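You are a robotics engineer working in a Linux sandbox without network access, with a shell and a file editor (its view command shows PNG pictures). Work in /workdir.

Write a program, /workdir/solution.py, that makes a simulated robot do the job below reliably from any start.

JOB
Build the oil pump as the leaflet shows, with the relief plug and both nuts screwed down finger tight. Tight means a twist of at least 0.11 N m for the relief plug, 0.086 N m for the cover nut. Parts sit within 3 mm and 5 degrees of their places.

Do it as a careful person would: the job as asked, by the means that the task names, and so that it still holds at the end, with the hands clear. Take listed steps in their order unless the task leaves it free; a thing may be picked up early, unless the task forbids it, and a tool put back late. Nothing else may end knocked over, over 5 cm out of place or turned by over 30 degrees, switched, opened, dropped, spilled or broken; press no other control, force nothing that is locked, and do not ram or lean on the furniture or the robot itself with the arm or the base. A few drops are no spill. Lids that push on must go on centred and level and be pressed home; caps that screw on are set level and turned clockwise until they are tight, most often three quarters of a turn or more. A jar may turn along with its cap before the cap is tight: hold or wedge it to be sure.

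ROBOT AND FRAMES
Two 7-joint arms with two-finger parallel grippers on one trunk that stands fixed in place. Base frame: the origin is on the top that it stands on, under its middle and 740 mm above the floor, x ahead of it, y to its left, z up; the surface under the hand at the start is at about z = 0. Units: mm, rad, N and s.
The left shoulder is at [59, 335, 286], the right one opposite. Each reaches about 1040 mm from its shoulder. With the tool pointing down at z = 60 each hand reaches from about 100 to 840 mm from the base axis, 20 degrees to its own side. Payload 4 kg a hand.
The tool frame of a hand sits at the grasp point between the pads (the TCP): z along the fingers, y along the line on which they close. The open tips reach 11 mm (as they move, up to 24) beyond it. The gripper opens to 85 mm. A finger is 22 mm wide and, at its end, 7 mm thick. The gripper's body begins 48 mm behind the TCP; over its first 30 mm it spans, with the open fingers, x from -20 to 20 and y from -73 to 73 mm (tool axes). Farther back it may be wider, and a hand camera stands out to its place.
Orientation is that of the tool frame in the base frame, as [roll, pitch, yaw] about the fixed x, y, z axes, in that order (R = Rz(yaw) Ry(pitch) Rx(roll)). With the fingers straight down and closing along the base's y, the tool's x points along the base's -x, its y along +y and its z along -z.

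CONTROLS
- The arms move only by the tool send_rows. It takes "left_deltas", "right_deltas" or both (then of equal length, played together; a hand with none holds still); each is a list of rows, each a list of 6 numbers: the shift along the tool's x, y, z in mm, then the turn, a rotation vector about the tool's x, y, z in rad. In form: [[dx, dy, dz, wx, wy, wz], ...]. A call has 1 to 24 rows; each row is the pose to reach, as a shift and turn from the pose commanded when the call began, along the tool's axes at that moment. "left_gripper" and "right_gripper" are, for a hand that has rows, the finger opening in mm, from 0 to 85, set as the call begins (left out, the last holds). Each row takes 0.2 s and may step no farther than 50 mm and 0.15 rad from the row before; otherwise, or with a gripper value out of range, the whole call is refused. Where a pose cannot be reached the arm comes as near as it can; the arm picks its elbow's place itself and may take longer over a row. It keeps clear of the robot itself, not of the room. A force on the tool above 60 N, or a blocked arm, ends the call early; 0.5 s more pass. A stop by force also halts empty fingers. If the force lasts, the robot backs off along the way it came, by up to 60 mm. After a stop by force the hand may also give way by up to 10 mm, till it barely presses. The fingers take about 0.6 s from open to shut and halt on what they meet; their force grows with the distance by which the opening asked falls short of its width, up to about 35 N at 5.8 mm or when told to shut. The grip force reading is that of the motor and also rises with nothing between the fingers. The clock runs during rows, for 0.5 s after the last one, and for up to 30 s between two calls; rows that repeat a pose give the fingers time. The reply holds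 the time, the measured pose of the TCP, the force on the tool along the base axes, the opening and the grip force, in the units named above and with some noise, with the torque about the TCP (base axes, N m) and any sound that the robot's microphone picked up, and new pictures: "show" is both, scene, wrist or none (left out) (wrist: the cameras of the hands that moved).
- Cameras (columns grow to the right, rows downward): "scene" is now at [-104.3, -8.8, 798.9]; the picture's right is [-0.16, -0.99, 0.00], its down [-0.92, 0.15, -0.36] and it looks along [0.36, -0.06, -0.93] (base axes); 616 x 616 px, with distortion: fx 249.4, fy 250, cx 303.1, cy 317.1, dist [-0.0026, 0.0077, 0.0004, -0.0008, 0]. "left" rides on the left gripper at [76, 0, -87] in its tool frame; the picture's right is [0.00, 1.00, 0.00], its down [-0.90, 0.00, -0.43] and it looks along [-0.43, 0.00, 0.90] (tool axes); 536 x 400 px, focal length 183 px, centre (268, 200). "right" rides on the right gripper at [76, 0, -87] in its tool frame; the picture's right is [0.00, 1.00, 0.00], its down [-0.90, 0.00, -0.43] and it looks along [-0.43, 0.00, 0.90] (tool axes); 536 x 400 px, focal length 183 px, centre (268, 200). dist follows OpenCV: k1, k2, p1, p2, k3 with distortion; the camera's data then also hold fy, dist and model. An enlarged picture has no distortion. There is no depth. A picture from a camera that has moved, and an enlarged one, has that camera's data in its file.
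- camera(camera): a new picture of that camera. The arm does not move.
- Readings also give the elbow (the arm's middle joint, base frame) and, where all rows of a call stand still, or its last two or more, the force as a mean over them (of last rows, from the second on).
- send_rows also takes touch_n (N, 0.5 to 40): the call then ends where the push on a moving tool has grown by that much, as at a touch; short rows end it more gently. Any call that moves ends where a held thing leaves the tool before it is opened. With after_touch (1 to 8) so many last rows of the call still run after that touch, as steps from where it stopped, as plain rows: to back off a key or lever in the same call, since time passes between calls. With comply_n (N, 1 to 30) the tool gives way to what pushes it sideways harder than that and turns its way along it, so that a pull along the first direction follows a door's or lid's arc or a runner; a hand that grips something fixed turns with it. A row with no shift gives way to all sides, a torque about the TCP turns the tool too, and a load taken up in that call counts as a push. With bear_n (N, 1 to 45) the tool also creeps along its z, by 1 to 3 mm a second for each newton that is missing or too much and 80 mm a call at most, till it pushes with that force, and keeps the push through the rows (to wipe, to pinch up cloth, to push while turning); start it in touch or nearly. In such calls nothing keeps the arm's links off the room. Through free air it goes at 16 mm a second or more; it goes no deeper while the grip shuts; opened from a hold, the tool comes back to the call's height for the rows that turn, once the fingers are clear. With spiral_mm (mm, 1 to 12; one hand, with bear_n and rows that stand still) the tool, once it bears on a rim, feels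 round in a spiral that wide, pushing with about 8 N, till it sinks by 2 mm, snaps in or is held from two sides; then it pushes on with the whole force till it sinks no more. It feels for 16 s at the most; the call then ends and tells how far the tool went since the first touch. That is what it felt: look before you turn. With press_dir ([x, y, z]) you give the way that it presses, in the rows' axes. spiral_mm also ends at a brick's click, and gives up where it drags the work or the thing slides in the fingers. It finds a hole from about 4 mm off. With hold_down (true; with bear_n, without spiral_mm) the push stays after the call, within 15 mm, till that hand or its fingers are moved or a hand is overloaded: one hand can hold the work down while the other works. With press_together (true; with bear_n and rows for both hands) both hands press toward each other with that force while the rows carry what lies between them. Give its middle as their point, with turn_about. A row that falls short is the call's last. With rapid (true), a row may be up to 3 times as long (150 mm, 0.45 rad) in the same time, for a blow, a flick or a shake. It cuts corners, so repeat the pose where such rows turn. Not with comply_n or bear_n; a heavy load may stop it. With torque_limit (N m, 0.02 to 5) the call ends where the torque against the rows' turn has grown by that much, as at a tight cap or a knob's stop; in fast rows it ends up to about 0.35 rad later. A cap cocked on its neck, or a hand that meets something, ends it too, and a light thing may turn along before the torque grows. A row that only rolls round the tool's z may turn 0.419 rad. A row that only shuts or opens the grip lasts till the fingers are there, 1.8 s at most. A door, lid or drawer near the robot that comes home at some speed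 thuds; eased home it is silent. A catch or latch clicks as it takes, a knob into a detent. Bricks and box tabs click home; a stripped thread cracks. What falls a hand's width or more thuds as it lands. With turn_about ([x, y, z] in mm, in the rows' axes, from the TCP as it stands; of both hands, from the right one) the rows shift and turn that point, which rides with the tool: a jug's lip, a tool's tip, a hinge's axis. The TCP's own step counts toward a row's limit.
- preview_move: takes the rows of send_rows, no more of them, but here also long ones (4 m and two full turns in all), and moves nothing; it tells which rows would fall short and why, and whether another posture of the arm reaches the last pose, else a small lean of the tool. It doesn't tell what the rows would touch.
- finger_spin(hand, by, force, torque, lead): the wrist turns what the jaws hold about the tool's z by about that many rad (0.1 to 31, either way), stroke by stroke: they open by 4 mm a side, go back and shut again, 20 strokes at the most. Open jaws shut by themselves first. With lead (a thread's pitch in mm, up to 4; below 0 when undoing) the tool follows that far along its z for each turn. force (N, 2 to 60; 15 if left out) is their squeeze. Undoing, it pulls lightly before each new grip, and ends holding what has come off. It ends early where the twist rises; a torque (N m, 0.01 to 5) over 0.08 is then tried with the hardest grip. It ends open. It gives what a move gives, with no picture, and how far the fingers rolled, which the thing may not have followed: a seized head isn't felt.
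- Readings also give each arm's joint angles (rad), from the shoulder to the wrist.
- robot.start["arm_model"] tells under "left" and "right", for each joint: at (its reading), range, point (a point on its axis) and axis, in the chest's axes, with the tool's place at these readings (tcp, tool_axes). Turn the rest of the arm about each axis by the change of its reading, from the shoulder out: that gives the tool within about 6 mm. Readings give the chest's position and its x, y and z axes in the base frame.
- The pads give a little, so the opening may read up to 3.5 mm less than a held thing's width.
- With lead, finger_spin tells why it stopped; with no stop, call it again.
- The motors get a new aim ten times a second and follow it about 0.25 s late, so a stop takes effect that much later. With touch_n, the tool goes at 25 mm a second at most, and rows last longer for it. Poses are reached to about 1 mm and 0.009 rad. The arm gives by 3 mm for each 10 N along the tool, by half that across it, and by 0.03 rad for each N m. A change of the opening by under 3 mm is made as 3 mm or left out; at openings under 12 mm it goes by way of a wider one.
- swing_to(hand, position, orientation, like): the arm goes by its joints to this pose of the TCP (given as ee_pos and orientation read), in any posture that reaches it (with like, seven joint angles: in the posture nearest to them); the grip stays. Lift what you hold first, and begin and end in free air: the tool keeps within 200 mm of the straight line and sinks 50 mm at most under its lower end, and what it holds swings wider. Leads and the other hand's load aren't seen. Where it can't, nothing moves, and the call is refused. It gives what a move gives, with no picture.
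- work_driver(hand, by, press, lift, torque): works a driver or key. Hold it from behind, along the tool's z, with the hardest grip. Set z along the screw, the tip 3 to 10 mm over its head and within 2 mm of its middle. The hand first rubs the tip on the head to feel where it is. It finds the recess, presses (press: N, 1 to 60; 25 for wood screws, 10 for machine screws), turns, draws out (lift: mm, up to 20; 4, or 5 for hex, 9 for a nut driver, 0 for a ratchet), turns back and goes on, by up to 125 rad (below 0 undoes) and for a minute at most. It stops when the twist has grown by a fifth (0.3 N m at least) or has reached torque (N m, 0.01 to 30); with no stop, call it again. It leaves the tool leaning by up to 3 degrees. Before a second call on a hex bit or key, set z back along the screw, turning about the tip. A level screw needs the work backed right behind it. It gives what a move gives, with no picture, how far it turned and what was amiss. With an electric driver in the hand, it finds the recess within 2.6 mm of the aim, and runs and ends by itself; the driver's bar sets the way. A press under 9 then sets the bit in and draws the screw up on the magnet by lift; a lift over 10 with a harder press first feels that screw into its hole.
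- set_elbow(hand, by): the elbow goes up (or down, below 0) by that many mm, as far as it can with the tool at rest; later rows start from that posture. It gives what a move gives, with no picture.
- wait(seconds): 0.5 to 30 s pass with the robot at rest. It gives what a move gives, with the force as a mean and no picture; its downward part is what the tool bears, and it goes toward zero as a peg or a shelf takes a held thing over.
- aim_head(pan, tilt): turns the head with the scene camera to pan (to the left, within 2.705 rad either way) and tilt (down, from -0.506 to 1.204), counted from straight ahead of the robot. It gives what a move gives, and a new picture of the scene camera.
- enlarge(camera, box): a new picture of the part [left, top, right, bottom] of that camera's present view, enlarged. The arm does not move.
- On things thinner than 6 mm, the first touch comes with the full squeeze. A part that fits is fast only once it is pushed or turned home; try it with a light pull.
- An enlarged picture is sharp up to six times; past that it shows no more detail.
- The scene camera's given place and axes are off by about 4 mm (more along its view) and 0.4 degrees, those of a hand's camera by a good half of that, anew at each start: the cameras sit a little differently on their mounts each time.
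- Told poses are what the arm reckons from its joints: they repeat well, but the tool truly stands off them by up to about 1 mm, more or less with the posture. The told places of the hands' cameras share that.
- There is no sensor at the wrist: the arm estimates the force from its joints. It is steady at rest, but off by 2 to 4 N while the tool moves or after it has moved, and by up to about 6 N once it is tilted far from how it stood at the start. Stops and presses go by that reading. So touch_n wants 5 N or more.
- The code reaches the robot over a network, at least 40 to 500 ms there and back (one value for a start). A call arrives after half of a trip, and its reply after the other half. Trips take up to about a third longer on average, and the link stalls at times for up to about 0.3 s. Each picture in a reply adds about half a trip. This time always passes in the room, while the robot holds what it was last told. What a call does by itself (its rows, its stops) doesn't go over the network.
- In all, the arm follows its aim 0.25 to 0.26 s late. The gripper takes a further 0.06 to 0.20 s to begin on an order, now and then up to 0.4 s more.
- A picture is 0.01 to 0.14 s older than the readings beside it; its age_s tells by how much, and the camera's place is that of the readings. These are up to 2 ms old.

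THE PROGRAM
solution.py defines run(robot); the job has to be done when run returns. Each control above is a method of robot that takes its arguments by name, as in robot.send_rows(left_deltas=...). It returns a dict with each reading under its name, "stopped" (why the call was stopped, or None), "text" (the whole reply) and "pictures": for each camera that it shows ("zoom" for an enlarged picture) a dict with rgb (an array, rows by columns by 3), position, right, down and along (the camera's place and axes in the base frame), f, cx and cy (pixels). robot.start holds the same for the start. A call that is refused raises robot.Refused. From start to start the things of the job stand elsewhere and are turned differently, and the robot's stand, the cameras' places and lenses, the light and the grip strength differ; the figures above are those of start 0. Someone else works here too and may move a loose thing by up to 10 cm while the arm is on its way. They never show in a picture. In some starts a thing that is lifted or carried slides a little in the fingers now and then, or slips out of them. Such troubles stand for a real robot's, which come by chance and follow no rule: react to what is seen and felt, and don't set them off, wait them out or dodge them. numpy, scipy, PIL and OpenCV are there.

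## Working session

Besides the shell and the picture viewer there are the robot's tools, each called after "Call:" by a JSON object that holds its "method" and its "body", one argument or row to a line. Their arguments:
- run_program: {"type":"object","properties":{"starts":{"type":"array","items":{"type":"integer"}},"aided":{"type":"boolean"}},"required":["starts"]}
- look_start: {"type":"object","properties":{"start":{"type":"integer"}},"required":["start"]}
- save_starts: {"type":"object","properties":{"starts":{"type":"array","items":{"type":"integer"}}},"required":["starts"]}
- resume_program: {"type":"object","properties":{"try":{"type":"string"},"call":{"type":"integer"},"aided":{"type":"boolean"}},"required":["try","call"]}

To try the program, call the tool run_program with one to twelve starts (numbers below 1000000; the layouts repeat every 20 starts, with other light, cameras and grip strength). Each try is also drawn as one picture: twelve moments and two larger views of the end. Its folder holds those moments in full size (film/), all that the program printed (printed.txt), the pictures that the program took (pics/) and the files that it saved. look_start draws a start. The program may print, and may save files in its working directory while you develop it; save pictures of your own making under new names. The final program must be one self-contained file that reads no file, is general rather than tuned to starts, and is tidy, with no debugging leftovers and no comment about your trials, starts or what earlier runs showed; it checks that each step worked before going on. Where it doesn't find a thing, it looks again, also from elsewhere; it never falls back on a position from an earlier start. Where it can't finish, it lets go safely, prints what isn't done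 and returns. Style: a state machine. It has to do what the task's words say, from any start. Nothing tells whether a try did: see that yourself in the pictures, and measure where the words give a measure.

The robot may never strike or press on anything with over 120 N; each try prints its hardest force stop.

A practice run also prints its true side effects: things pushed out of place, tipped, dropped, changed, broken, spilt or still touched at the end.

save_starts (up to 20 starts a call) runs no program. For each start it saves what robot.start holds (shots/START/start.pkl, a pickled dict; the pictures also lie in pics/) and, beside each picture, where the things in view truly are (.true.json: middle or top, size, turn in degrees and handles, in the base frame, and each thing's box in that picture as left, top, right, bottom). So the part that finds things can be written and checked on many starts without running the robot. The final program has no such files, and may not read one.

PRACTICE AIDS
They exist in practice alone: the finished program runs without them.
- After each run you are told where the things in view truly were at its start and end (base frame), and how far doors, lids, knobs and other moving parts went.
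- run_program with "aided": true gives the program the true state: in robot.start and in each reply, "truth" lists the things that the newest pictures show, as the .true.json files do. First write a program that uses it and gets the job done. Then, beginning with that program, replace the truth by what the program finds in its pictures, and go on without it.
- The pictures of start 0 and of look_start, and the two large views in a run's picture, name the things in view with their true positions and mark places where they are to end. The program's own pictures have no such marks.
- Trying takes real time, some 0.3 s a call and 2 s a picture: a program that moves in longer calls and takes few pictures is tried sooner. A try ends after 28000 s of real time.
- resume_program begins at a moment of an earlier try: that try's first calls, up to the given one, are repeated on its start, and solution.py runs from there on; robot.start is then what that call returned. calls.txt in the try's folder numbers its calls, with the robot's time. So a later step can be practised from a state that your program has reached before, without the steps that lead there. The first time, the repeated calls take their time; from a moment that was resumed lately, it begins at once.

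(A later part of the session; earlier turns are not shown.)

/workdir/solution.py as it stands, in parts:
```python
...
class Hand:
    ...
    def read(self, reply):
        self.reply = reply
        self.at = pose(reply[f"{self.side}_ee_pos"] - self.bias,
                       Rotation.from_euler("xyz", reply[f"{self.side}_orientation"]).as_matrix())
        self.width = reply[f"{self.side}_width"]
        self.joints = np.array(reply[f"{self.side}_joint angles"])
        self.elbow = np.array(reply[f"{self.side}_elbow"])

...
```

```bash
cd /workdir && dev/build.sh && cp solution.py dev/final_candidate_1.py && awk 'length>120{print FILENAME": "FNR": "length}' solution.py; python - <<'EOF'
import ast,re,collections
src=open('solution.py').read(); t=ast.parse(src)
names=collections.Counter(re.findall(r'[A-Za-z_]\w*',src))
for n in ast.walk(t):
    if isinstance(n,(ast.FunctionDef,ast.ClassDef)) and names[n.name]<2: print('unused def',n.name)
    if isinstance(n,ast.Name) and isinstance(n.ctx,ast.Store) and names[n.id]<2: print('unused name',n.id)
    if isinstance(n,ast.alias) and names[(n.asname or n.name).split('.')[0]]<2: print('unused import',n.name)
    if isinstance(n,ast.Attribute) and isinstance(n.ctx,ast.Store) and names[n.attr]<2: print('unused attr',n.attr)
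print(len(src.splitlines()))
EOF
grep -n -E "print\(|open\(|truth|pickle|sleep" solution.py; python -m pyflakes solution.py 2>&1 | head; cat src/00_head.py src/20_shapes.py src/30_view.py
```

```text
unused def choose
unused def drag
unused def set_down
unused def unscrew
unused def push_home
unused def check
unused def recover
unused def finish
2249
1802:        print(f"Not done: {undone}." if undone else "The pump is built.")
2211:        print(f"Trouble: {trouble}")
python3.13: No module named pyflakes
"""Builds the oil pump: drive gear, idler gear, plunger, spring, plug, cover, two nuts.

Things are found by colour and then measured by fitting their known shapes to the edges in
several pictures. Units are mm, rad and N; a pose is a 4 x 4 matrix.
"""
import heapq
import itertools
from contextlib import suppress
from dataclasses import dataclass
from enum import Enum, auto
from functools import cached_property, lru_cache
from typing import Iterator

import cv2
import numpy as np
from scipy.spatial.transform import Rotation

# ----------------------------------------------------------------------------- shapes

def regular(corners):
    """A regular polygon with its flats at distance 1 and a corner on the x axis."""
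    a = np.arange(corners) * TURN / corners
    return np.c_[np.cos(a), np.sin(a)] / np.cos(np.pi / corners)


def rectangle(half_x, half_y):
    return np.array([[half_x, half_y], [-half_x, half_y], [-half_x, -half_y], [half_x, -half_y]], float)


def rounded(centres, radius):
    points = np.concatenate([np.asarray(c) + radius * regular(48) for c in centres])
    return cv2.convexHull(points.astype(np.float32))[:, 0].astype(float)


def toothed(flank, teeth):
    tooth = np.array([(x, -y) for x, y in flank] + list(flank[::-1]))
    return np.concatenate([tooth @ rot(UP * TURN * k / teeth)[:2, :2].T for k in range(teeth)])


class Prism:
    """An outline (None: the unit circle) drawn up along z through a profile of (z, scale)."""

    def __init__(self, outline, profile, at=(0, 0), hole=False, drawn=True):
        self.round = outline is None
        self.outline = regular(72) * np.cos(np.pi / 72) if self.round else np.asarray(outline, float)
        self.z, self.scale = np.array(profile, float).T
        self.at, self.hole, self.drawn = np.array(at, float), hole, drawn
        dense = np.concatenate([np.linspace(a, b, 200, endpoint=False) for a, b in self.sides()])
        angles = np.arctan2(dense[:, 1], dense[:, 0])
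        self.reach = np.interp(np.linspace(-np.pi, np.pi, 5761), angles, np.hypot(*dense.T), period=TURN)
        hull = cv2.convexHull((self.outline * self.scale.max()).astype(np.float32))[:, 0]
        self.normals = unit(np.roll(hull, -1, 0) - hull) @ [[0, -1], [1, 0]]
        self.offsets = np.sum(self.normals * hull, axis=1)

    def sides(self):
        return zip(self.outline, np.roll(self.outline, -1, 0))

    def contains(self, points):
        out = np.zeros(len(points), bool)
        near = np.flatnonzero((points[:, 2] > self.z[0]) & (points[:, 2] < self.z[-1]))
        x, y = (points[near, :2] - self.at).T
        limit = np.interp(points[near, 2], self.z, self.scale)
        if not self.round:
            limit = limit * self.reach[np.rint((np.arctan2(y, x) + np.pi) * 5760 / TURN).astype(int)]
        out[near] = x * x + y * y < limit * limit
        return out

    def distance(self, points):
        """A lower bound of each point's distance from its hull, below 0 inside."""
        xy = points[:, :2] - self.at
        side = np.hypot(*xy.T) - self.scale.max() if self.round else (xy @ self.normals.T - self.offsets).max(1)
        return np.maximum(side, np.maximum(self.z[0] - points[:, 2], points[:, 2] - self.z[-1]))

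    def ring(self, level_index):
        xy = self.at + self.outline * self.scale[level_index]
        return np.c_[xy, np.full(len(xy), self.z[level_index])]

    def creases(self, gap):
        """Points and directions along its rings and upright corners."""
        points, along = [], []
        for k in range(len(self.z)):
            ring = self.ring(k)
            step = np.roll(ring, -1, 0) - ring
            ends = np.r_[0, np.cumsum(np.linalg.norm(step, axis=1))]
            count = max(12, int(ends[-1] / gap))
            s = (np.arange(count) + 0.5) * ends[-1] / count
            i = np.searchsorted(ends, s) - 1
            points.append(ring[i] + unit(step[i]) * (s - ends[i])[:, None])
            along.append(unit(step[i]))
        step = unit(np.roll(self.outline, -1, 0) - self.outline)
        sharp = np.sum(step * np.roll(step, 1, 0), axis=1) < 0.6
        for k in range(len(self.z) - 1):
            for a, b in zip(self.ring(k)[sharp], self.ring(k + 1)[sharp]):
                points.append(line_points(a, b, gap))
                along.append(np.tile(unit(b - a), (len(points[-1]), 1)))
        return np.concatenate(points), np.concatenate(along)

    def limbs(self, eye, gap):
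        """Points and directions along the two lines where a round side turns away from the eye."""
        to_eye = eye[:2] - self.at
        points, along = [np.zeros((0, 3))], [np.zeros((0, 3))]
        for k in range(len(self.z) - 1):
            if self.scale[k] >= np.hypot(*to_eye):
                continue
            for side in (-1, 1):
                out = level(heading(to_eye) + side * np.arccos(self.scale[k] / np.hypot(*to_eye)))[:2]
                a, b = (np.r_[self.at + out * self.scale[j], self.z[j]] for j in (k, k + 1))
                points.append(line_points(a, b, gap))
                along.append(np.tile(unit(b - a), (len(points[-1]), 1)))
        return np.concatenate(points), np.concatenate(along)


def line_points(a, b, gap):
    count = int(np.linalg.norm(b - a) / gap)
    return a + (b - a) * ((np.arange(count) + 0.5) / max(count, 1))[:, None]


class Shape:
    """A rigid thing made of prisms; a later prism adds to or cuts from the earlier ones."""

    period = TURN  # it looks the same after this turn about its z axis (0: after any turn)

    def __init__(self, prisms, gap=1.0):
        self.prisms, self.gap = prisms, gap
        points, along = map(np.concatenate, zip(*[p.creases(gap) for p in prisms if p.drawn]))
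        a = unit(np.cross(along, [0.31, 0.17, 0.93]))
        b = np.cross(along, a)
        angles = np.arange(24) * TURN / 24
        filled = np.mean([self.contains(points + 0.25 * gap * (a * np.cos(t) + b * np.sin(t))) for t in angles], axis=0)
        keep = (filled > 0.03) & (filled < 0.97) & (abs(filled - 0.5) > 0.06)
        self.points, self.along = points[keep], along[keep]
        self.corners = np.concatenate([p.ring(k) for p in prisms if not p.hole for k in range(len(p.z))])
        self.low, self.high = self.corners.min(0), self.corners.max(0)
        self.middle = (self.low + self.high) / 2
        self.radius = float(np.linalg.norm(self.corners - self.middle, axis=1).max())

    def contains(self, points):
        out = np.zeros(len(points), bool)
        for prism in self.prisms:
            out[prism.contains(points)] = not prism.hole
        return out

    def distance(self, points, far):
        """A lower bound of each point's distance from it; beyond far, only its box counts."""
        out = np.maximum(self.low - points, points - self.high).max(1)
        near = out < far
        if near.any():
            out[near] = np.min([p.distance(points[near]) for p in self.prisms if not p.hole], axis=0)
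        return out

    def hides(self, points, eye):
        """Which points it hides from the eye; all in its own frame."""
        way = unit(eye - points) + 1e-9
        bounds = np.sort([(self.low - points) / way, (self.high - points) / way], axis=0)
        enter, leave = np.maximum(bounds[0].max(1), 0.5), bounds[1].min(1)
        crossing = np.flatnonzero(enter < leave)
        depths = enter[crossing, None] + (leave - enter)[crossing, None] * np.linspace(0.01, 0.99, 24) ** 1.7
        rays = points[crossing, None] + way[crossing, None] * depths[..., None]
        out = np.zeros(len(points), bool)
        out[crossing] = self.contains(rays.reshape(-1, 3)).reshape(depths.shape).any(1)
        return out

    def edges(self, eye):
        """The points and directions of the edges that show from the eye; all in its own frame."""
        limbs = [p.limbs(eye, self.gap) for p in self.prisms if p.round and p.drawn and not p.hole]
        points = np.concatenate([self.points] + [p for p, _ in limbs])
        along = np.concatenate([self.along] + [t for _, t in limbs])
        keep = ~self.hides(points + 0.05 * unit(eye - points), eye)
        return points[keep], along[keep]


@dataclass(eq=False)
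class Body:
    """A shape at a place."""
    shape: Shape
    pose: np.ndarray

    @property
    def middle(self):
        return apply(self.pose, self.shape.middle)

    @property
    def axis(self):
        return self.pose[:3, 2]

    @property
    def lowest(self):
        return float(apply(self.pose, self.shape.corners)[:, 2].min())

    def at(self, T):
        return Body(self.shape, T)

    def moved(self, motion):
        """The body after a motion. A round one is not turned about its own axis."""
        T = motion @ self.pose
        if not self.shape.period:
            T[:3, :3] = rot(swing(self.axis, T[:3, 2])) @ self.pose[:3, :3]
        return self.at(T)

    def distance(self, points, far=40.0):
        return self.shape.distance(apply(inverse(self.pose), points), far)

    def hides(self, points, eye):
        back = inverse(self.pose)
        return self.shape.hides(apply(back, points), apply(back, eye))

    def edges(self, eye, others=()):
        points, along = self.shape.edges(apply(inverse(self.pose), eye))
        points, along = apply(self.pose, points), along @ self.pose[:3, :3].T
        for other in others:
            shown = ~other.hides(points, eye)
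            points, along = points[shown], along[shown]
        return points, along

    def pieces(self):
        """The corners of each of its solid prisms."""
        return [apply(self.pose, np.concatenate([p.ring(k) for k in range(len(p.z))]))
                for p in self.shape.prisms if not p.hole]


# ----------------------------------------------------------------------------- pictures

def camera_pose(picture):
    u, _, v = np.linalg.svd(np.c_[picture["right"], picture["down"], picture["along"]])
    return pose(picture["position"], u @ v)


def disc(radius):
    size = 2 * max(int(round(radius)), 0) + 1
    return cv2.getStructuringElement(cv2.MORPH_ELLIPSE, (size, size))


def grown(mask, radius):
    """A mask grown by so many pixels, or shrunk if that is below 0."""
    change = cv2.dilate if radius > 0 else cv2.erode
    return change(mask.astype(np.uint8), disc(abs(radius))) > 0


def share(mask, region):
    """How much of a region lies in a mask."""
    return np.count_nonzero(mask & region) / max(np.count_nonzero(region), 1)


class Camera:
    """What is known of a camera: the error of its told place, and the bench's colour as it sees it."""

    def __init__(self, robot, name):
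        self.robot, self.name = robot, name
        self.lens = robot.start["pictures"][name]
        self.correction = np.eye(4)
        self.bench_tint = np.zeros(2)

    def learn_bench(self, view, points):
        """Takes the commonest tint at some points as the bench's."""
        tints = view.tint[view.index(view.project(points[view.shows(points)]))]
        tints = tints[::len(tints) // 1000 + 1]
        likeness = np.exp(-0.5 * np.sum((tints[:, None] - tints) ** 2, axis=2) / 0.06 ** 2)
        self.bench_tint = np.average(tints, axis=0, weights=likeness[likeness.sum(1).argmax()])

    def enlarge(self, place, point, radius, in_front=()):
        """A view of a ball from the camera's present place, enlarged six times at the most."""
        local = apply(inverse(place), point)
        size = np.array(self.lens["rgb"].shape[1::-1])
        centre = local[:2] / local[2] * self.lens["f"] + [self.lens["cx"], self.lens["cy"]]
        scale = 2 * radius * self.lens["f"] * np.linalg.norm(local) / local[2] ** 2 / size[1]
        half = size * np.clip(scale, 1 / 6, 0.98) / 2
        centre = np.clip(centre, half, size - half)
        box = [int(v) for v in np.rint(np.r_[centre - half, centre + half])]
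        return View(self.robot.enlarge(camera=self.name, box=box)["pictures"]["zoom"], self, in_front)


class View:
    """A picture without distortion. in_front are point sets whose hulls are the robot itself."""

    def __init__(self, picture, camera, in_front=()):
        self.picture, self.camera, self.told = picture, camera, camera_pose(picture)
        self.rgb = np.ascontiguousarray(picture["rgb"])
        self.smooth = cv2.GaussianBlur(self.rgb.astype(np.float32), (0, 0), 0.9)
        self.f, self.centre = picture["f"], np.array([picture["cx"], picture["cy"]]) - 0.5
        self.size = np.array(self.rgb.shape[1::-1])
        self.clear = ~self.cover(in_front)
        self.clear[[0, 1, -2, -1]] = self.clear[:, [0, 1, -2, -1]] = False

    def of_mask(self, mask):
        """The same view with nothing in it but a mask."""
        view = View(dict(self.picture, rgb=np.dstack([mask * np.uint8(160)] * 3)), self.camera)
        view.clear = self.clear
        return view

    @property
    def pose(self):
        return self.told @ self.camera.correction

    @property
    def eye(self):
        return self.pose[:3, 3]

    def project(self, points):
        place = self.pose
        local = (np.asarray(points, float) - place[:3, 3]) @ place[:3, :3]
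        return local[..., :2] / np.maximum(local[..., 2:], 1.0) * self.f + self.centre

    def pixel_size(self, point):
        return max(float((point - self.eye) @ self.pose[:3, 2]), 1.0) / self.f

    def ray(self, pixels):
        local = (np.asarray(pixels, float) - self.centre) / self.f
        return unit(local @ self.pose[:3, :2].T + self.pose[:3, 2])

    def on_level(self, pixels, z):
        ray = self.ray(pixels)
        return self.eye + ray * (z - self.eye[2]) / np.minimum(ray[..., 2:], -1e-3)

    def index(self, pixels):
        """The rows and columns of pixels; those outside come to lie on the border."""
        cells = np.clip(np.rint(pixels), 0, self.size - 1).astype(int)
        return cells[..., 1], cells[..., 0]

    def shows(self, points):
        return self.clear[self.index(self.project(points))]

    def cover(self, pieces):
        """The mask of the hulls of some point sets."""
        mask = np.zeros(self.rgb.shape[:2], np.uint8)
        for points in pieces:
            points = points[(points - self.eye) @ self.pose[:3, 2] > 10]
            if len(points) > 2:
                hull = cv2.convexHull(np.rint(self.project(points) * 4).astype(np.int32))
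                cv2.fillConvexPoly(mask, hull, 1, shift=2)
        return mask > 0

    @cached_property
    def tint(self):
        """The logarithms of red and of blue over green."""
        light = np.log(self.smooth + 8)
        return light[..., [0, 2]] - light[..., 1:2]

    @cached_property
    def colours(self):
        """Masks of the colours that matter, judged against the bench's own."""
        red, blue = np.moveaxis(self.tint - self.camera.bench_tint, 2, 0)
        yellow, cool = -blue - 1.45 * red, (blue - red) / 2
        light = self.smooth.max(2) / np.percentile(self.smooth.max(2)[::4, ::4], 60)
        masks = {"red": (red > 0.33) & (blue > -0.25),
                 "blue": (cool > 0.35) & (light > 0.25),
                 "brass": ((yellow > 0.19) & (blue < -0.03) | (blue < -0.4)) & (red < 0.4) & (light > 0.3)}
        plain = ~np.any(list(masks.values()), axis=0)
        masks["grey"] = plain & ((cool > 0.115) | (light < 0.33))
        masks["bench"] = plain & ~masks["grey"]
        return {name: mask & self.clear for name, mask in masks.items()}

    @cached_property
    def edge_distances(self):
        """For each of eight directions, every pixel's distance from an edge that runs that way."""
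        dx, dy = (cv2.Sobel(self.smooth, cv2.CV_32F, i, 1 - i) for i in (1, 0))
        edges = (cv2.Canny(dx.astype(np.int16), dy.astype(np.int16), 18, 40, L2gradient=True) > 0) & self.clear
        across = 0.5 * np.arctan2(2 * np.sum(dx * dy, axis=2), np.sum(dx * dx - dy * dy, axis=2))
        return np.array([cv2.distanceTransform(
            (~(edges & (abs(wrap(across - k * np.pi / 8, np.pi)) < 0.36))).astype(np.uint8), cv2.DIST_L2, 3)
            for k in range(8)])

    def nearest_edges(self, pixels, normals, reach):
        """The way along each normal to the best edge within reach, in pixels, and that edge's weight."""
        steps = np.arange(-reach - 1, reach + 1.01, 0.5)
        grid = (pixels[:, None] + normals[:, None] * steps[:, None]).astype(np.float32)
        profile = cv2.remap(self.smooth, grid[..., 0], grid[..., 1], cv2.INTER_LINEAR, borderMode=cv2.BORDER_REPLICATE)
        slope, steps = np.linalg.norm(profile[:, 2:] - profile[:, :-2], axis=2), steps[1:-1]
        peak = (slope[:, 1:-1] >= slope[:, 2:]) & (slope[:, 1:-1] >= slope[:, :-2])
        merit = np.minimum(slope[:, 1:-1], 40) * peak * np.exp(-1.1 * (steps[1:-1] / reach) ** 2)
        best, each = merit.argmax(1) + 1, np.arange(len(pixels))
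        before, top, after = (slope[each, best + k] for k in (-1, 0, 1))
        offset = steps[best] + 0.25 * (before - after) / np.minimum(before - 2 * top + after, -1e-3)
        found = merit.max(1) > 0
        return np.where(found, offset, 0.0), found * np.clip((top - 3) / 12, 0, 1)
```

```bash
cd /workdir && cat src/35_fit.py src/40_find.py src/42_parts.py src/65_close.py
```

```text
# ----------------------------------------------------------------------------- fitting shapes to edges

FREE = (6, 6, 6, 0.3, 0.3, 0.3)  # how far a pose may be off: along and about three axes
FLAT = (10, 10, 0.01, 1e-4, 1e-4, 0.2)
FIXED = (0.01, 0.01, 0.01, 1e-4, 1e-4, 1e-4)


def seen_edges(body, view, others):
    points, along = body.edges(view.eye, others)
    shown = view.shows(points)
    return points[shown], along[shown]


def edge_normals(view, points, along):
    pixels = view.project(points)
    return pixels, unit(view.project(points + 0.1 * along) - pixels) @ [[0, 1], [-1, 0]]


def edge_misses(view, points, along, reach):
    """For each edge point: the direction across the line of sight, how far along it the picture has the edge,
    and the weight of that."""
    pixels, normals = edge_normals(view, points, along)
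    across = unit(np.cross(points - view.eye, along))
    gain = np.sum((view.project(points + 0.01 * across) - pixels) * normals, axis=1) / 0.01
    offset, weight = view.nearest_edges(pixels, normals, max(1.5, reach / view.pixel_size(points.mean(0))))
    return across, offset / np.where(abs(gain) > 1e-3, gain, 1.0), weight


def fit(body, views, reaches, doubt=FREE, others=(), frame=None, camera_doubt=None):
    """The body moved so that its edges lie on those in the views, looked for within each reach in turn.

    doubt holds it near its first pose, in the axes of frame. With camera_doubt, the correction of the
    views' camera is adjusted as well.
    """
    frame = pose(body.middle) if frame is None else frame
    edges = [(view, *seen_edges(body, view, others)) for view in views]
    edges = [entry for entry in edges if len(entry[1]) > 8]
    camera = views[0].camera
    stiffness = 1 / np.r_[doubt, camera_doubt or FIXED] ** 2
    state = np.zeros(12)
    if camera_doubt:
        state[6:] = np.r_[camera.correction[:3, 3], rotvec(camera.correction[:3, :3])]
    motion = np.eye(4)
    for reach in reaches if edges else ():
        rows, misses, weights = [], [], []
        for view, points, along in edges:
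            points, along = apply(motion, points), along @ motion[:3, :3].T
            across, miss, weight = edge_misses(view, points, along, reach)
            axes, lens = frame[:3, :3], view.pose[:3, :3] * bool(camera_doubt)
            rows.append(np.c_[across @ axes, np.cross(points - apply(motion, frame[:3, 3]), across) @ axes,
                              -across @ lens, -np.cross(points - view.eye, across) @ lens])
            misses.append(miss)
            weights.append(weight / (len(weight) + 40) * 8 / (0.1 + 0.2 * view.pixel_size(body.middle)) ** 2)
        rows, misses, weights = map(np.concatenate, (rows, misses, weights))
        step = np.zeros(12)
        for _ in range(5):
            weighed = rows.T * weights / (1 + ((misses - rows @ step) / (0.3 * reach)) ** 2)
            step = np.linalg.solve(weighed @ rows + np.diag(stiffness), weighed @ misses - stiffness * state)
        state += step
        motion = frame @ pose(state[:3], rot(state[3:6])) @ inverse(frame)
        if camera_doubt:
            camera.correction = pose(state[6:9], rot(state[9:]))
    return body.moved(motion)


def confirmed(body, views, others=()):
    """For each visible edge point of a body, how well the views confirm it: from 0 to 1."""
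    hits = [np.zeros(10)]
    for view in views:
        points, along = seen_edges(body, view, others)
        if len(points):
            size = view.pixel_size(body.middle)
            _, miss, weight = edge_misses(view, points, along, 2.5 * size + 0.3)
            hits.append(weight * np.exp(-0.5 * (miss / (0.2 + 0.8 * size)) ** 2))
    return np.concatenate(hits)


def support(body, views, others=()):
    return float(confirmed(body, views, others).mean())


def refined(body, views, reaches, doubt=FREE, others=(), frame=None):
    """A fit in two passes, since the edges that show change as the body moves."""
    return fit(fit(body, views, reaches[:2], doubt, others, frame), views, reaches[1:], doubt, others, frame)


def lattice(half, step):
    """Offsets on a grid about the origin."""
    axes = [np.arange(-(h // step), h // step + 1) * step for h in half]
    return np.stack(np.meshgrid(*axes, indexing="ij"), -1).reshape(-1, 3)


def resting(shape, rotation, point):
    """A shape turned by a rotation, with its middle over a point and its lowest corner level with that."""
    foot = np.r_[(rotation @ shape.middle)[:2], (shape.corners @ rotation[2]).min()]
    return Body(shape, pose(point - foot, rotation))


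def search(shape, rotations, point, offsets, views, slack, others=(), keep=4, colour=None):
    """The likeliest bodies among some rotations and resting places round a point, judged by nearby edges."""
    nearness = []
    for view in views:
        near = np.exp(-0.5 * (view.edge_distances * np.float32(view.pixel_size(point) / slack)) ** 2)
        if colour:
            near *= np.where(grown(view.colours[colour], 3 / view.pixel_size(point)), 1, 0.5).astype(np.float32)
        nearness.append(near)
    found = []
    for rotation in rotations:
        body, total, count = resting(shape, rotation, point), np.zeros(len(offsets)), 10
        for view, near in zip(views, nearness):
            points, along = body.edges(view.eye, others)
            some = slice(None, None, len(points) // 70 + 1)
            points, along = points[some], along[some]
            normals = edge_normals(view, points, along)[1]
            direction = np.rint(np.arctan2(normals[:, 1], normals[:, 0]) * 8 / np.pi).astype(int) % 8
            total += near[(direction, *view.index(view.project(points + offsets[:, None])))].sum(1)
            count += len(points)
        found.append((total.max() / count, body.at(shifted(body.pose, offsets[total.argmax()]))))
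    return [body for _, body in sorted(found, key=lambda entry: -entry[0])[:keep]]


def yaws(count, period=TURN):
    return [rot(UP * period * k / count) for k in range(count)]


# ----------------------------------------------------------------------------- finding the big things

def blobs(view, mask, level_z, least, most):
    """The regions of a mask whose hulls cover least to most mm2 at a level, as (middle, area, mask)."""
    count, labels, stats, _ = cv2.connectedComponentsWithStats(mask.astype(np.uint8))
    for k in range(1, count):
        if stats[k, cv2.CC_STAT_AREA] < 8:
            continue
        region = labels == k
        corners = view.on_level(cv2.convexHull(cv2.findNonZero(region.astype(np.uint8)))[:, 0], level_z)
        moments = cv2.moments(corners[:, :2].astype(np.float32))
        if least <= moments["m00"] <= most:
            middle = np.array([moments["m10"] / moments["m00"], moments["m01"] / moments["m00"], level_z])
            yield middle, moments["m00"], region


def best_fit(bodies, views, reaches, doubt, others=(), frame=None):
    """The best supported of some bodies after fitting each, as (support, body)."""
    fitted = [refined(body, views, reaches, doubt, others, frame) for body in bodies]
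    return max(((support(body, views, others), body) for body in fitted), key=lambda entry: entry[0], default=(0, None))


def find_pump(view):
    """The pump, by its blue plate."""
    blue = grown(grown(view.colours["blue"], 4), -4)
    guesses = []
    for middle, _, _ in blobs(view, blue, PLATE_TOP, 8000, 45000):
        if 0 < middle[0] < 800 and abs(middle[1]) < 800:
            guesses += search(PUMP, yaws(60), middle * [1, 1, 0], lattice((36, 36, 0), 4), [view], 3.5)
    return best_fit(guesses, [view], (8, 5, 4, 3), FLAT)


def find_leaflet(view, pump, earlier=None):
    """The leaflet, which faces the pump, by its outline against the bench. It stays near where it was seen earlier."""
    bench = grown(grown(view.colours["bench"], -3), 3)
    outline = view.of_mask(bench)
    outline.clear = view.clear & view.cover([apply(pump.pose, rectangle(700, 480) @ np.eye(2, 3))])
    facing = [pump.pose[:3, :3] @ rot(UP * turn) @ LEAFLET_UP for turn in np.arange(-1.0, 1.01, 0.05)]
    guesses = []
    for block in lattice((480, 480, 0), 240):
        middle = pump.middle * [1, 1, 0] + block
        if middle[0] > 0:
            guesses += search(LEAFLET, facing, middle, lattice((120, 120, 0), 12), [outline], 7.0, keep=2)
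    if earlier:
        guesses = [earlier] + [body for body in guesses if spread(body.middle, earlier.middle) < 120]
    papery = [body for body in guesses if spread(body.middle, pump.middle) > 150
              and share(view.colours["grey"], view.cover(body.pieces())) > 0.8]
    return best_fit(papery, [outline], (16, 10, 6, 4), (20, 20, 0.01, 1e-4, 1e-4, 0.2))


def find_holders(views, near, others):
    """The red holders within reach of a point."""
    holders = []
    spots = [(area, middle) for view in views
             for middle, area, _ in blobs(view, view.colours["red"], 10.0, 4000, 26000) if spread(middle, near) < 480]
    for _, middle in sorted(spots, key=lambda spot: -spot[0]):
        if any(spread(middle, holder.middle) < 90 for holder in holders):
            continue
        view = max(views, key=lambda view: view.shows(middle + lattice((100, 100, 0), 20)).sum())
        guesses = [guess for shape in (RELIEF_HOLDER, GEAR_HOLDER)
                   for guess in search(shape, yaws(90), middle * [1, 1, 0], lattice((48, 48, 0), 4),
                                       [view], 3.0, others, keep=4)]
        quality, holder = best_fit(guesses, [view], (6, 4, 2, 1.5), FLAT, others)
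        if quality > 0.3:
            holders.append(holder)
    return holders


# ----------------------------------------------------------------------------- finding the parts

# Parts that look alike from afar, with the area that they cover and the height of its middle.
LOOKALIKES = (((PLUNGER, PLUG, NUT), 250, 12), ((DRIVE, IDLER), 1400, 25), ((SPRING,), 350, 15), ((COVER,), 7500, 8))
CLOSE = (3, 2, 1.2, 0.8, 0.6)  # the reaches of a fit in close views


@dataclass(eq=False)
class Spot:
    """A place where one of some kinds of part may be, within reach of its middle."""
    kinds: tuple
    middle: np.ndarray
    merit: float
    reach: float = 20.0


def spots_in(view, bench, wanted):
    """The patches in a view that no known thing accounts for and that may be parts of the wanted kinds."""
    size = view.pixel_size(view.on_level(view.size / 2, 0))

    def area_of(pieces, margin):
        return grown(view.cover(pieces), margin / size)

    plate, metal = area_of(bench.pump.pieces()[:1], 3), area_of(bench.pump.pieces()[1:], 2)
    bodies = bench.parts + bench.seated + bench.robot + [bench.leaflet]
    known = area_of([piece for body in bodies if body for piece in body.pieces()], 3)
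    plain = view.colours["bench"] | view.colours["red"] | plate | metal | known | ~view.clear
    for kinds, usual, height in LOOKALIKES:
        if not set(kinds) & set(wanted):
            continue
        colour = kinds[0].colour
        mask = view.colours[colour] & ~known & {"brass": True, "grey": ~metal, "blue": ~plate & ~metal}[colour]
        thin = np.sqrt(usual) / (9 if colour == "grey" else 12) / size
        gap = (5.0 if SPRING in kinds else 1.5) / size  # seen from its end, the spring is a thin ring
        mask = grown(grown(grown(grown(mask, gap), -gap), -thin), thin)
        for middle, area, region in blobs(view, mask, height, usual / 8, usual * 3.5):
            around = grown(region, 16 / size) & ~grown(region, 8 / size)
            merit = (share(plain, around) ** 3 * min(1.0, area / usual) ** 0.5
                     * np.exp(-(spread(middle, bench.pump.middle) / 560) ** 4))
            if merit > 0.1 and middle[0] > -20:
                yield Spot(kinds, middle, merit, 20.0 if area > 0.6 * usual else 12 + np.sqrt(usual) / 2)


def attitudes(kind, tilts):
    """The rotations of a part with its axis at some tilts from the vertical."""
    rotations = []
    for tilt in tilts:
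        if tilt == 0 or tilt == np.pi and not kind.two_ended:
            turns = yaws(int(kind.period * kind.radius / 5) + 3, kind.period) if kind.period else [np.eye(3)]
            rotations += [turn @ rot([0, tilt, 0]) for turn in turns]
        elif kind is not COVER and (tilt < 1.7 or not kind.two_ended):
            spins = yaws(int(kind.period / 0.3), kind.period) if kind.period else [np.eye(3)]
            rotations += [turn @ rot([0, tilt, 0]) @ spin for turn in yaws(12 if tilt < 0.5 else 24) for spin in spins]
    return rotations


def colour_share(part, views, others):
    """The share of the part's outline in the views that has its colour."""
    shares = []
    for view in views:
        points = seen_edges(part, view, others)[0]
        coloured = grown(view.colours[part.shape.colour], 2 / view.pixel_size(part.middle))
        shares.extend(coloured[view.index(view.project(points))])
    return float(np.mean(shares or [0]))


def plausible(part, views, others, pump):
    """Whether a part has its colour and lies neither in the bench nor in the pump. A spring has to show coils."""
    core = part.middle + 0.7 * (apply(part.pose, part.shape.corners) - part.middle)
    if part.lowest < -4 or PUMP.contains(apply(inverse(pump.pose), core)).mean() > 0.15:
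        return False
    if part.shape is SPRING:
        inner = apply(part.pose, lattice((2, 2, 12), 2) + SPRING.middle)
        gaps = [view.edge_distances.min(0)[view.index(view.project(inner))] * view.pixel_size(part.middle)
                for view in views]
        if np.mean(np.array(gaps) < 1.0) < 0.7:
            return False
    return colour_share(part, views, others) > 0.3


def recognise(spot, views, bench):
    """The part that the views show at a spot, or None. Of several that fit, the one with the most edge confirmed."""
    others = bench.near(spot.middle, spot.reach + 60)
    levels = [0.0, 11.0] + [BODY_TOP + 4] * (spread(spot.middle, bench.pump.middle) < 80)
    found = []
    for tilts in ((0, 0.38, 1.66, np.pi), (0.8, 1.25, 2.1, 2.7)):
        for kind, tilt in itertools.product(spot.kinds, tilts):
            flat = lattice((spot.reach, spot.reach, 0), 2 if kind.radius < 40 else 3)
            offsets = np.concatenate([flat + UP * z for z in levels])
            guesses = search(kind, attitudes(kind, [tilt]), spot.middle * [1, 1, 0], offsets, views, 1.5, keep=3,
                             colour=kind.colour)
            if kind is DRIVE and 1 < tilt < 2:  # its teeth look the same with the shaft the other way round
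                guesses += [guess.at(guess.pose @ pose(53 * UP, rot([np.pi, 0, 0]))) for guess in guesses]
            for guess in guesses:
                part = refined(guess, views, CLOSE, FREE, others)
                hits = confirmed(part, views, others)
                if hits.mean() > 0.47 and plausible(part, views, others, bench.pump):
                    found.append((np.sum(hits - 0.4) * kind.gap, hits.mean(), part))
        if found and max(found, key=lambda entry: entry[0])[1] > 0.55:
            break
    return settled(max(found, key=lambda entry: entry[0])[2], bench.pump) if found else None


def settled(part, pump):
    """The part as it must rest, if it nearly does: level, or on the level of what it stands on."""
    kind, middle, rotation = part.shape, part.middle, part.pose[:3, :3]
    if kind.two_ended and part.axis[2] < 0:
        rotation = rotation @ rot([np.pi, 0, 0])
    if abs(rotation[2, 2]) > 0.995:
        rotation = rot(swing(rotation[:, 2], UP * np.sign(rotation[2, 2]))) @ rotation
    elif not kind.period:
        rotation = rot(UP * heading(rotation[:, 2])) @ rot([0, angle_between(rotation[:, 2], UP), 0])
    part = part.at(pose(middle - rotation @ kind.middle, rotation))
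    raised = PLATE_TOP if pump.distance(np.r_[middle[:2], PLATE_TOP / 2][None])[0] < 2 else HOLDER_TOP
    floor = 0.0 if part.lowest < 3 else raised if -2.5 < part.lowest - raised < 1.0 else part.lowest
    return part.at(shifted(part.pose, UP * (floor - part.lowest)))


# ----------------------------------------------------------------------------- measuring at close range

CAMERA_DOUBT = (2, 2, 3, 0.004, 0.004, 0.004)
HEAD_DOUBT = (4, 4, 6, 0.007, 0.007, 0.007)
NEARLY_FIXED = (1.2, 1.2, 0.01, 1e-4, 1e-4, 0.006)
RESTING = (3, 3, 0.3, 0.01, 0.01, 0.15)
GRIPPED = (0.5, 0.2, 1.0, 0.004, 0.02, 0.02)  # in the tool's axes
SLID = (0.9, 0.3, 5, 0.005, 0.2, 0.1)  # with z along the way that its weight pulls it
SEATED = (0.5, 0.5, 3, 0.01, 0.01, 0.2)


def calibrate(pump, views):
    """The pump as some views of one hand's camera show it. Corrects that camera's place on its mount."""
    camera, results = views[0].camera, []
    turns = [rot(UP * turn) @ pump.pose[:3, :3] for turn in (-0.025, 0, 0.025)]
    for offset in lattice((5, 5, 0), 5):
        camera.correction = pose(offset)
        found = search(PUMP, turns, pump.middle * [1, 1, 0], lattice((30, 30, 0), 2), views, 3.0, keep=1)[0]
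        for reaches in ((8, 6, 4), (4, 3, 2, 1), (1, 0.6, 0.5)):
            found = fit(found, views, reaches, FLAT, camera_doubt=CAMERA_DOUBT)
        results.append((support(found, views), found, camera.correction))
    _, pump, camera.correction = max(results, key=lambda entry: entry[0])
    return pump


def find_in_hand(hand, view, others):
    """The load as a view shows it, where it was gripped or else slid along the pads, as (support, body)."""
    held, pads = hand.held, hand.at @ pose(UP * (tip_reach(hand.width) - 8))
    firm = best_fit([held], [view], (1.2, 0.8, 0.6), GRIPPED, others, pads)
    pads = pads @ pose(rotation=rot([0, np.arctan2(-pads[2, 0], -pads[2, 2]), 0]))
    slides = itertools.product(range(-6, 16, 3), (-0.4, -0.2, 0, 0.2, 0.4))
    guesses = [held.at(pads @ pose(UP * way, rot([0, turn, 0])) @ inverse(pads) @ held.pose) for way, turn in slides]
    slid = best_fit(guesses, [view], CLOSE, SLID, others, pads)
    return slid if slid[0] > firm[0] + 0.08 else firm


def find_in_seat(step, home, views, others):
    """A part at or over its seat, as (support, body)."""
    kind = step.kind
    turns = yaws(8, kind.period) if kind.period and kind is not COVER else [np.eye(3)]
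    heights = np.arange(0, step.entry - step.home + 3, 1.5)[:, None] * UP
    guesses = search(kind, [home[:3, :3] @ turn for turn in turns], home[:3, 3], heights, views, 1.0, others,
                     keep=3, colour=kind.colour)
    return best_fit([Body(kind, home)] + guesses, views, (1.5, 1.0, 0.8, 0.6), SEATED, others)
```

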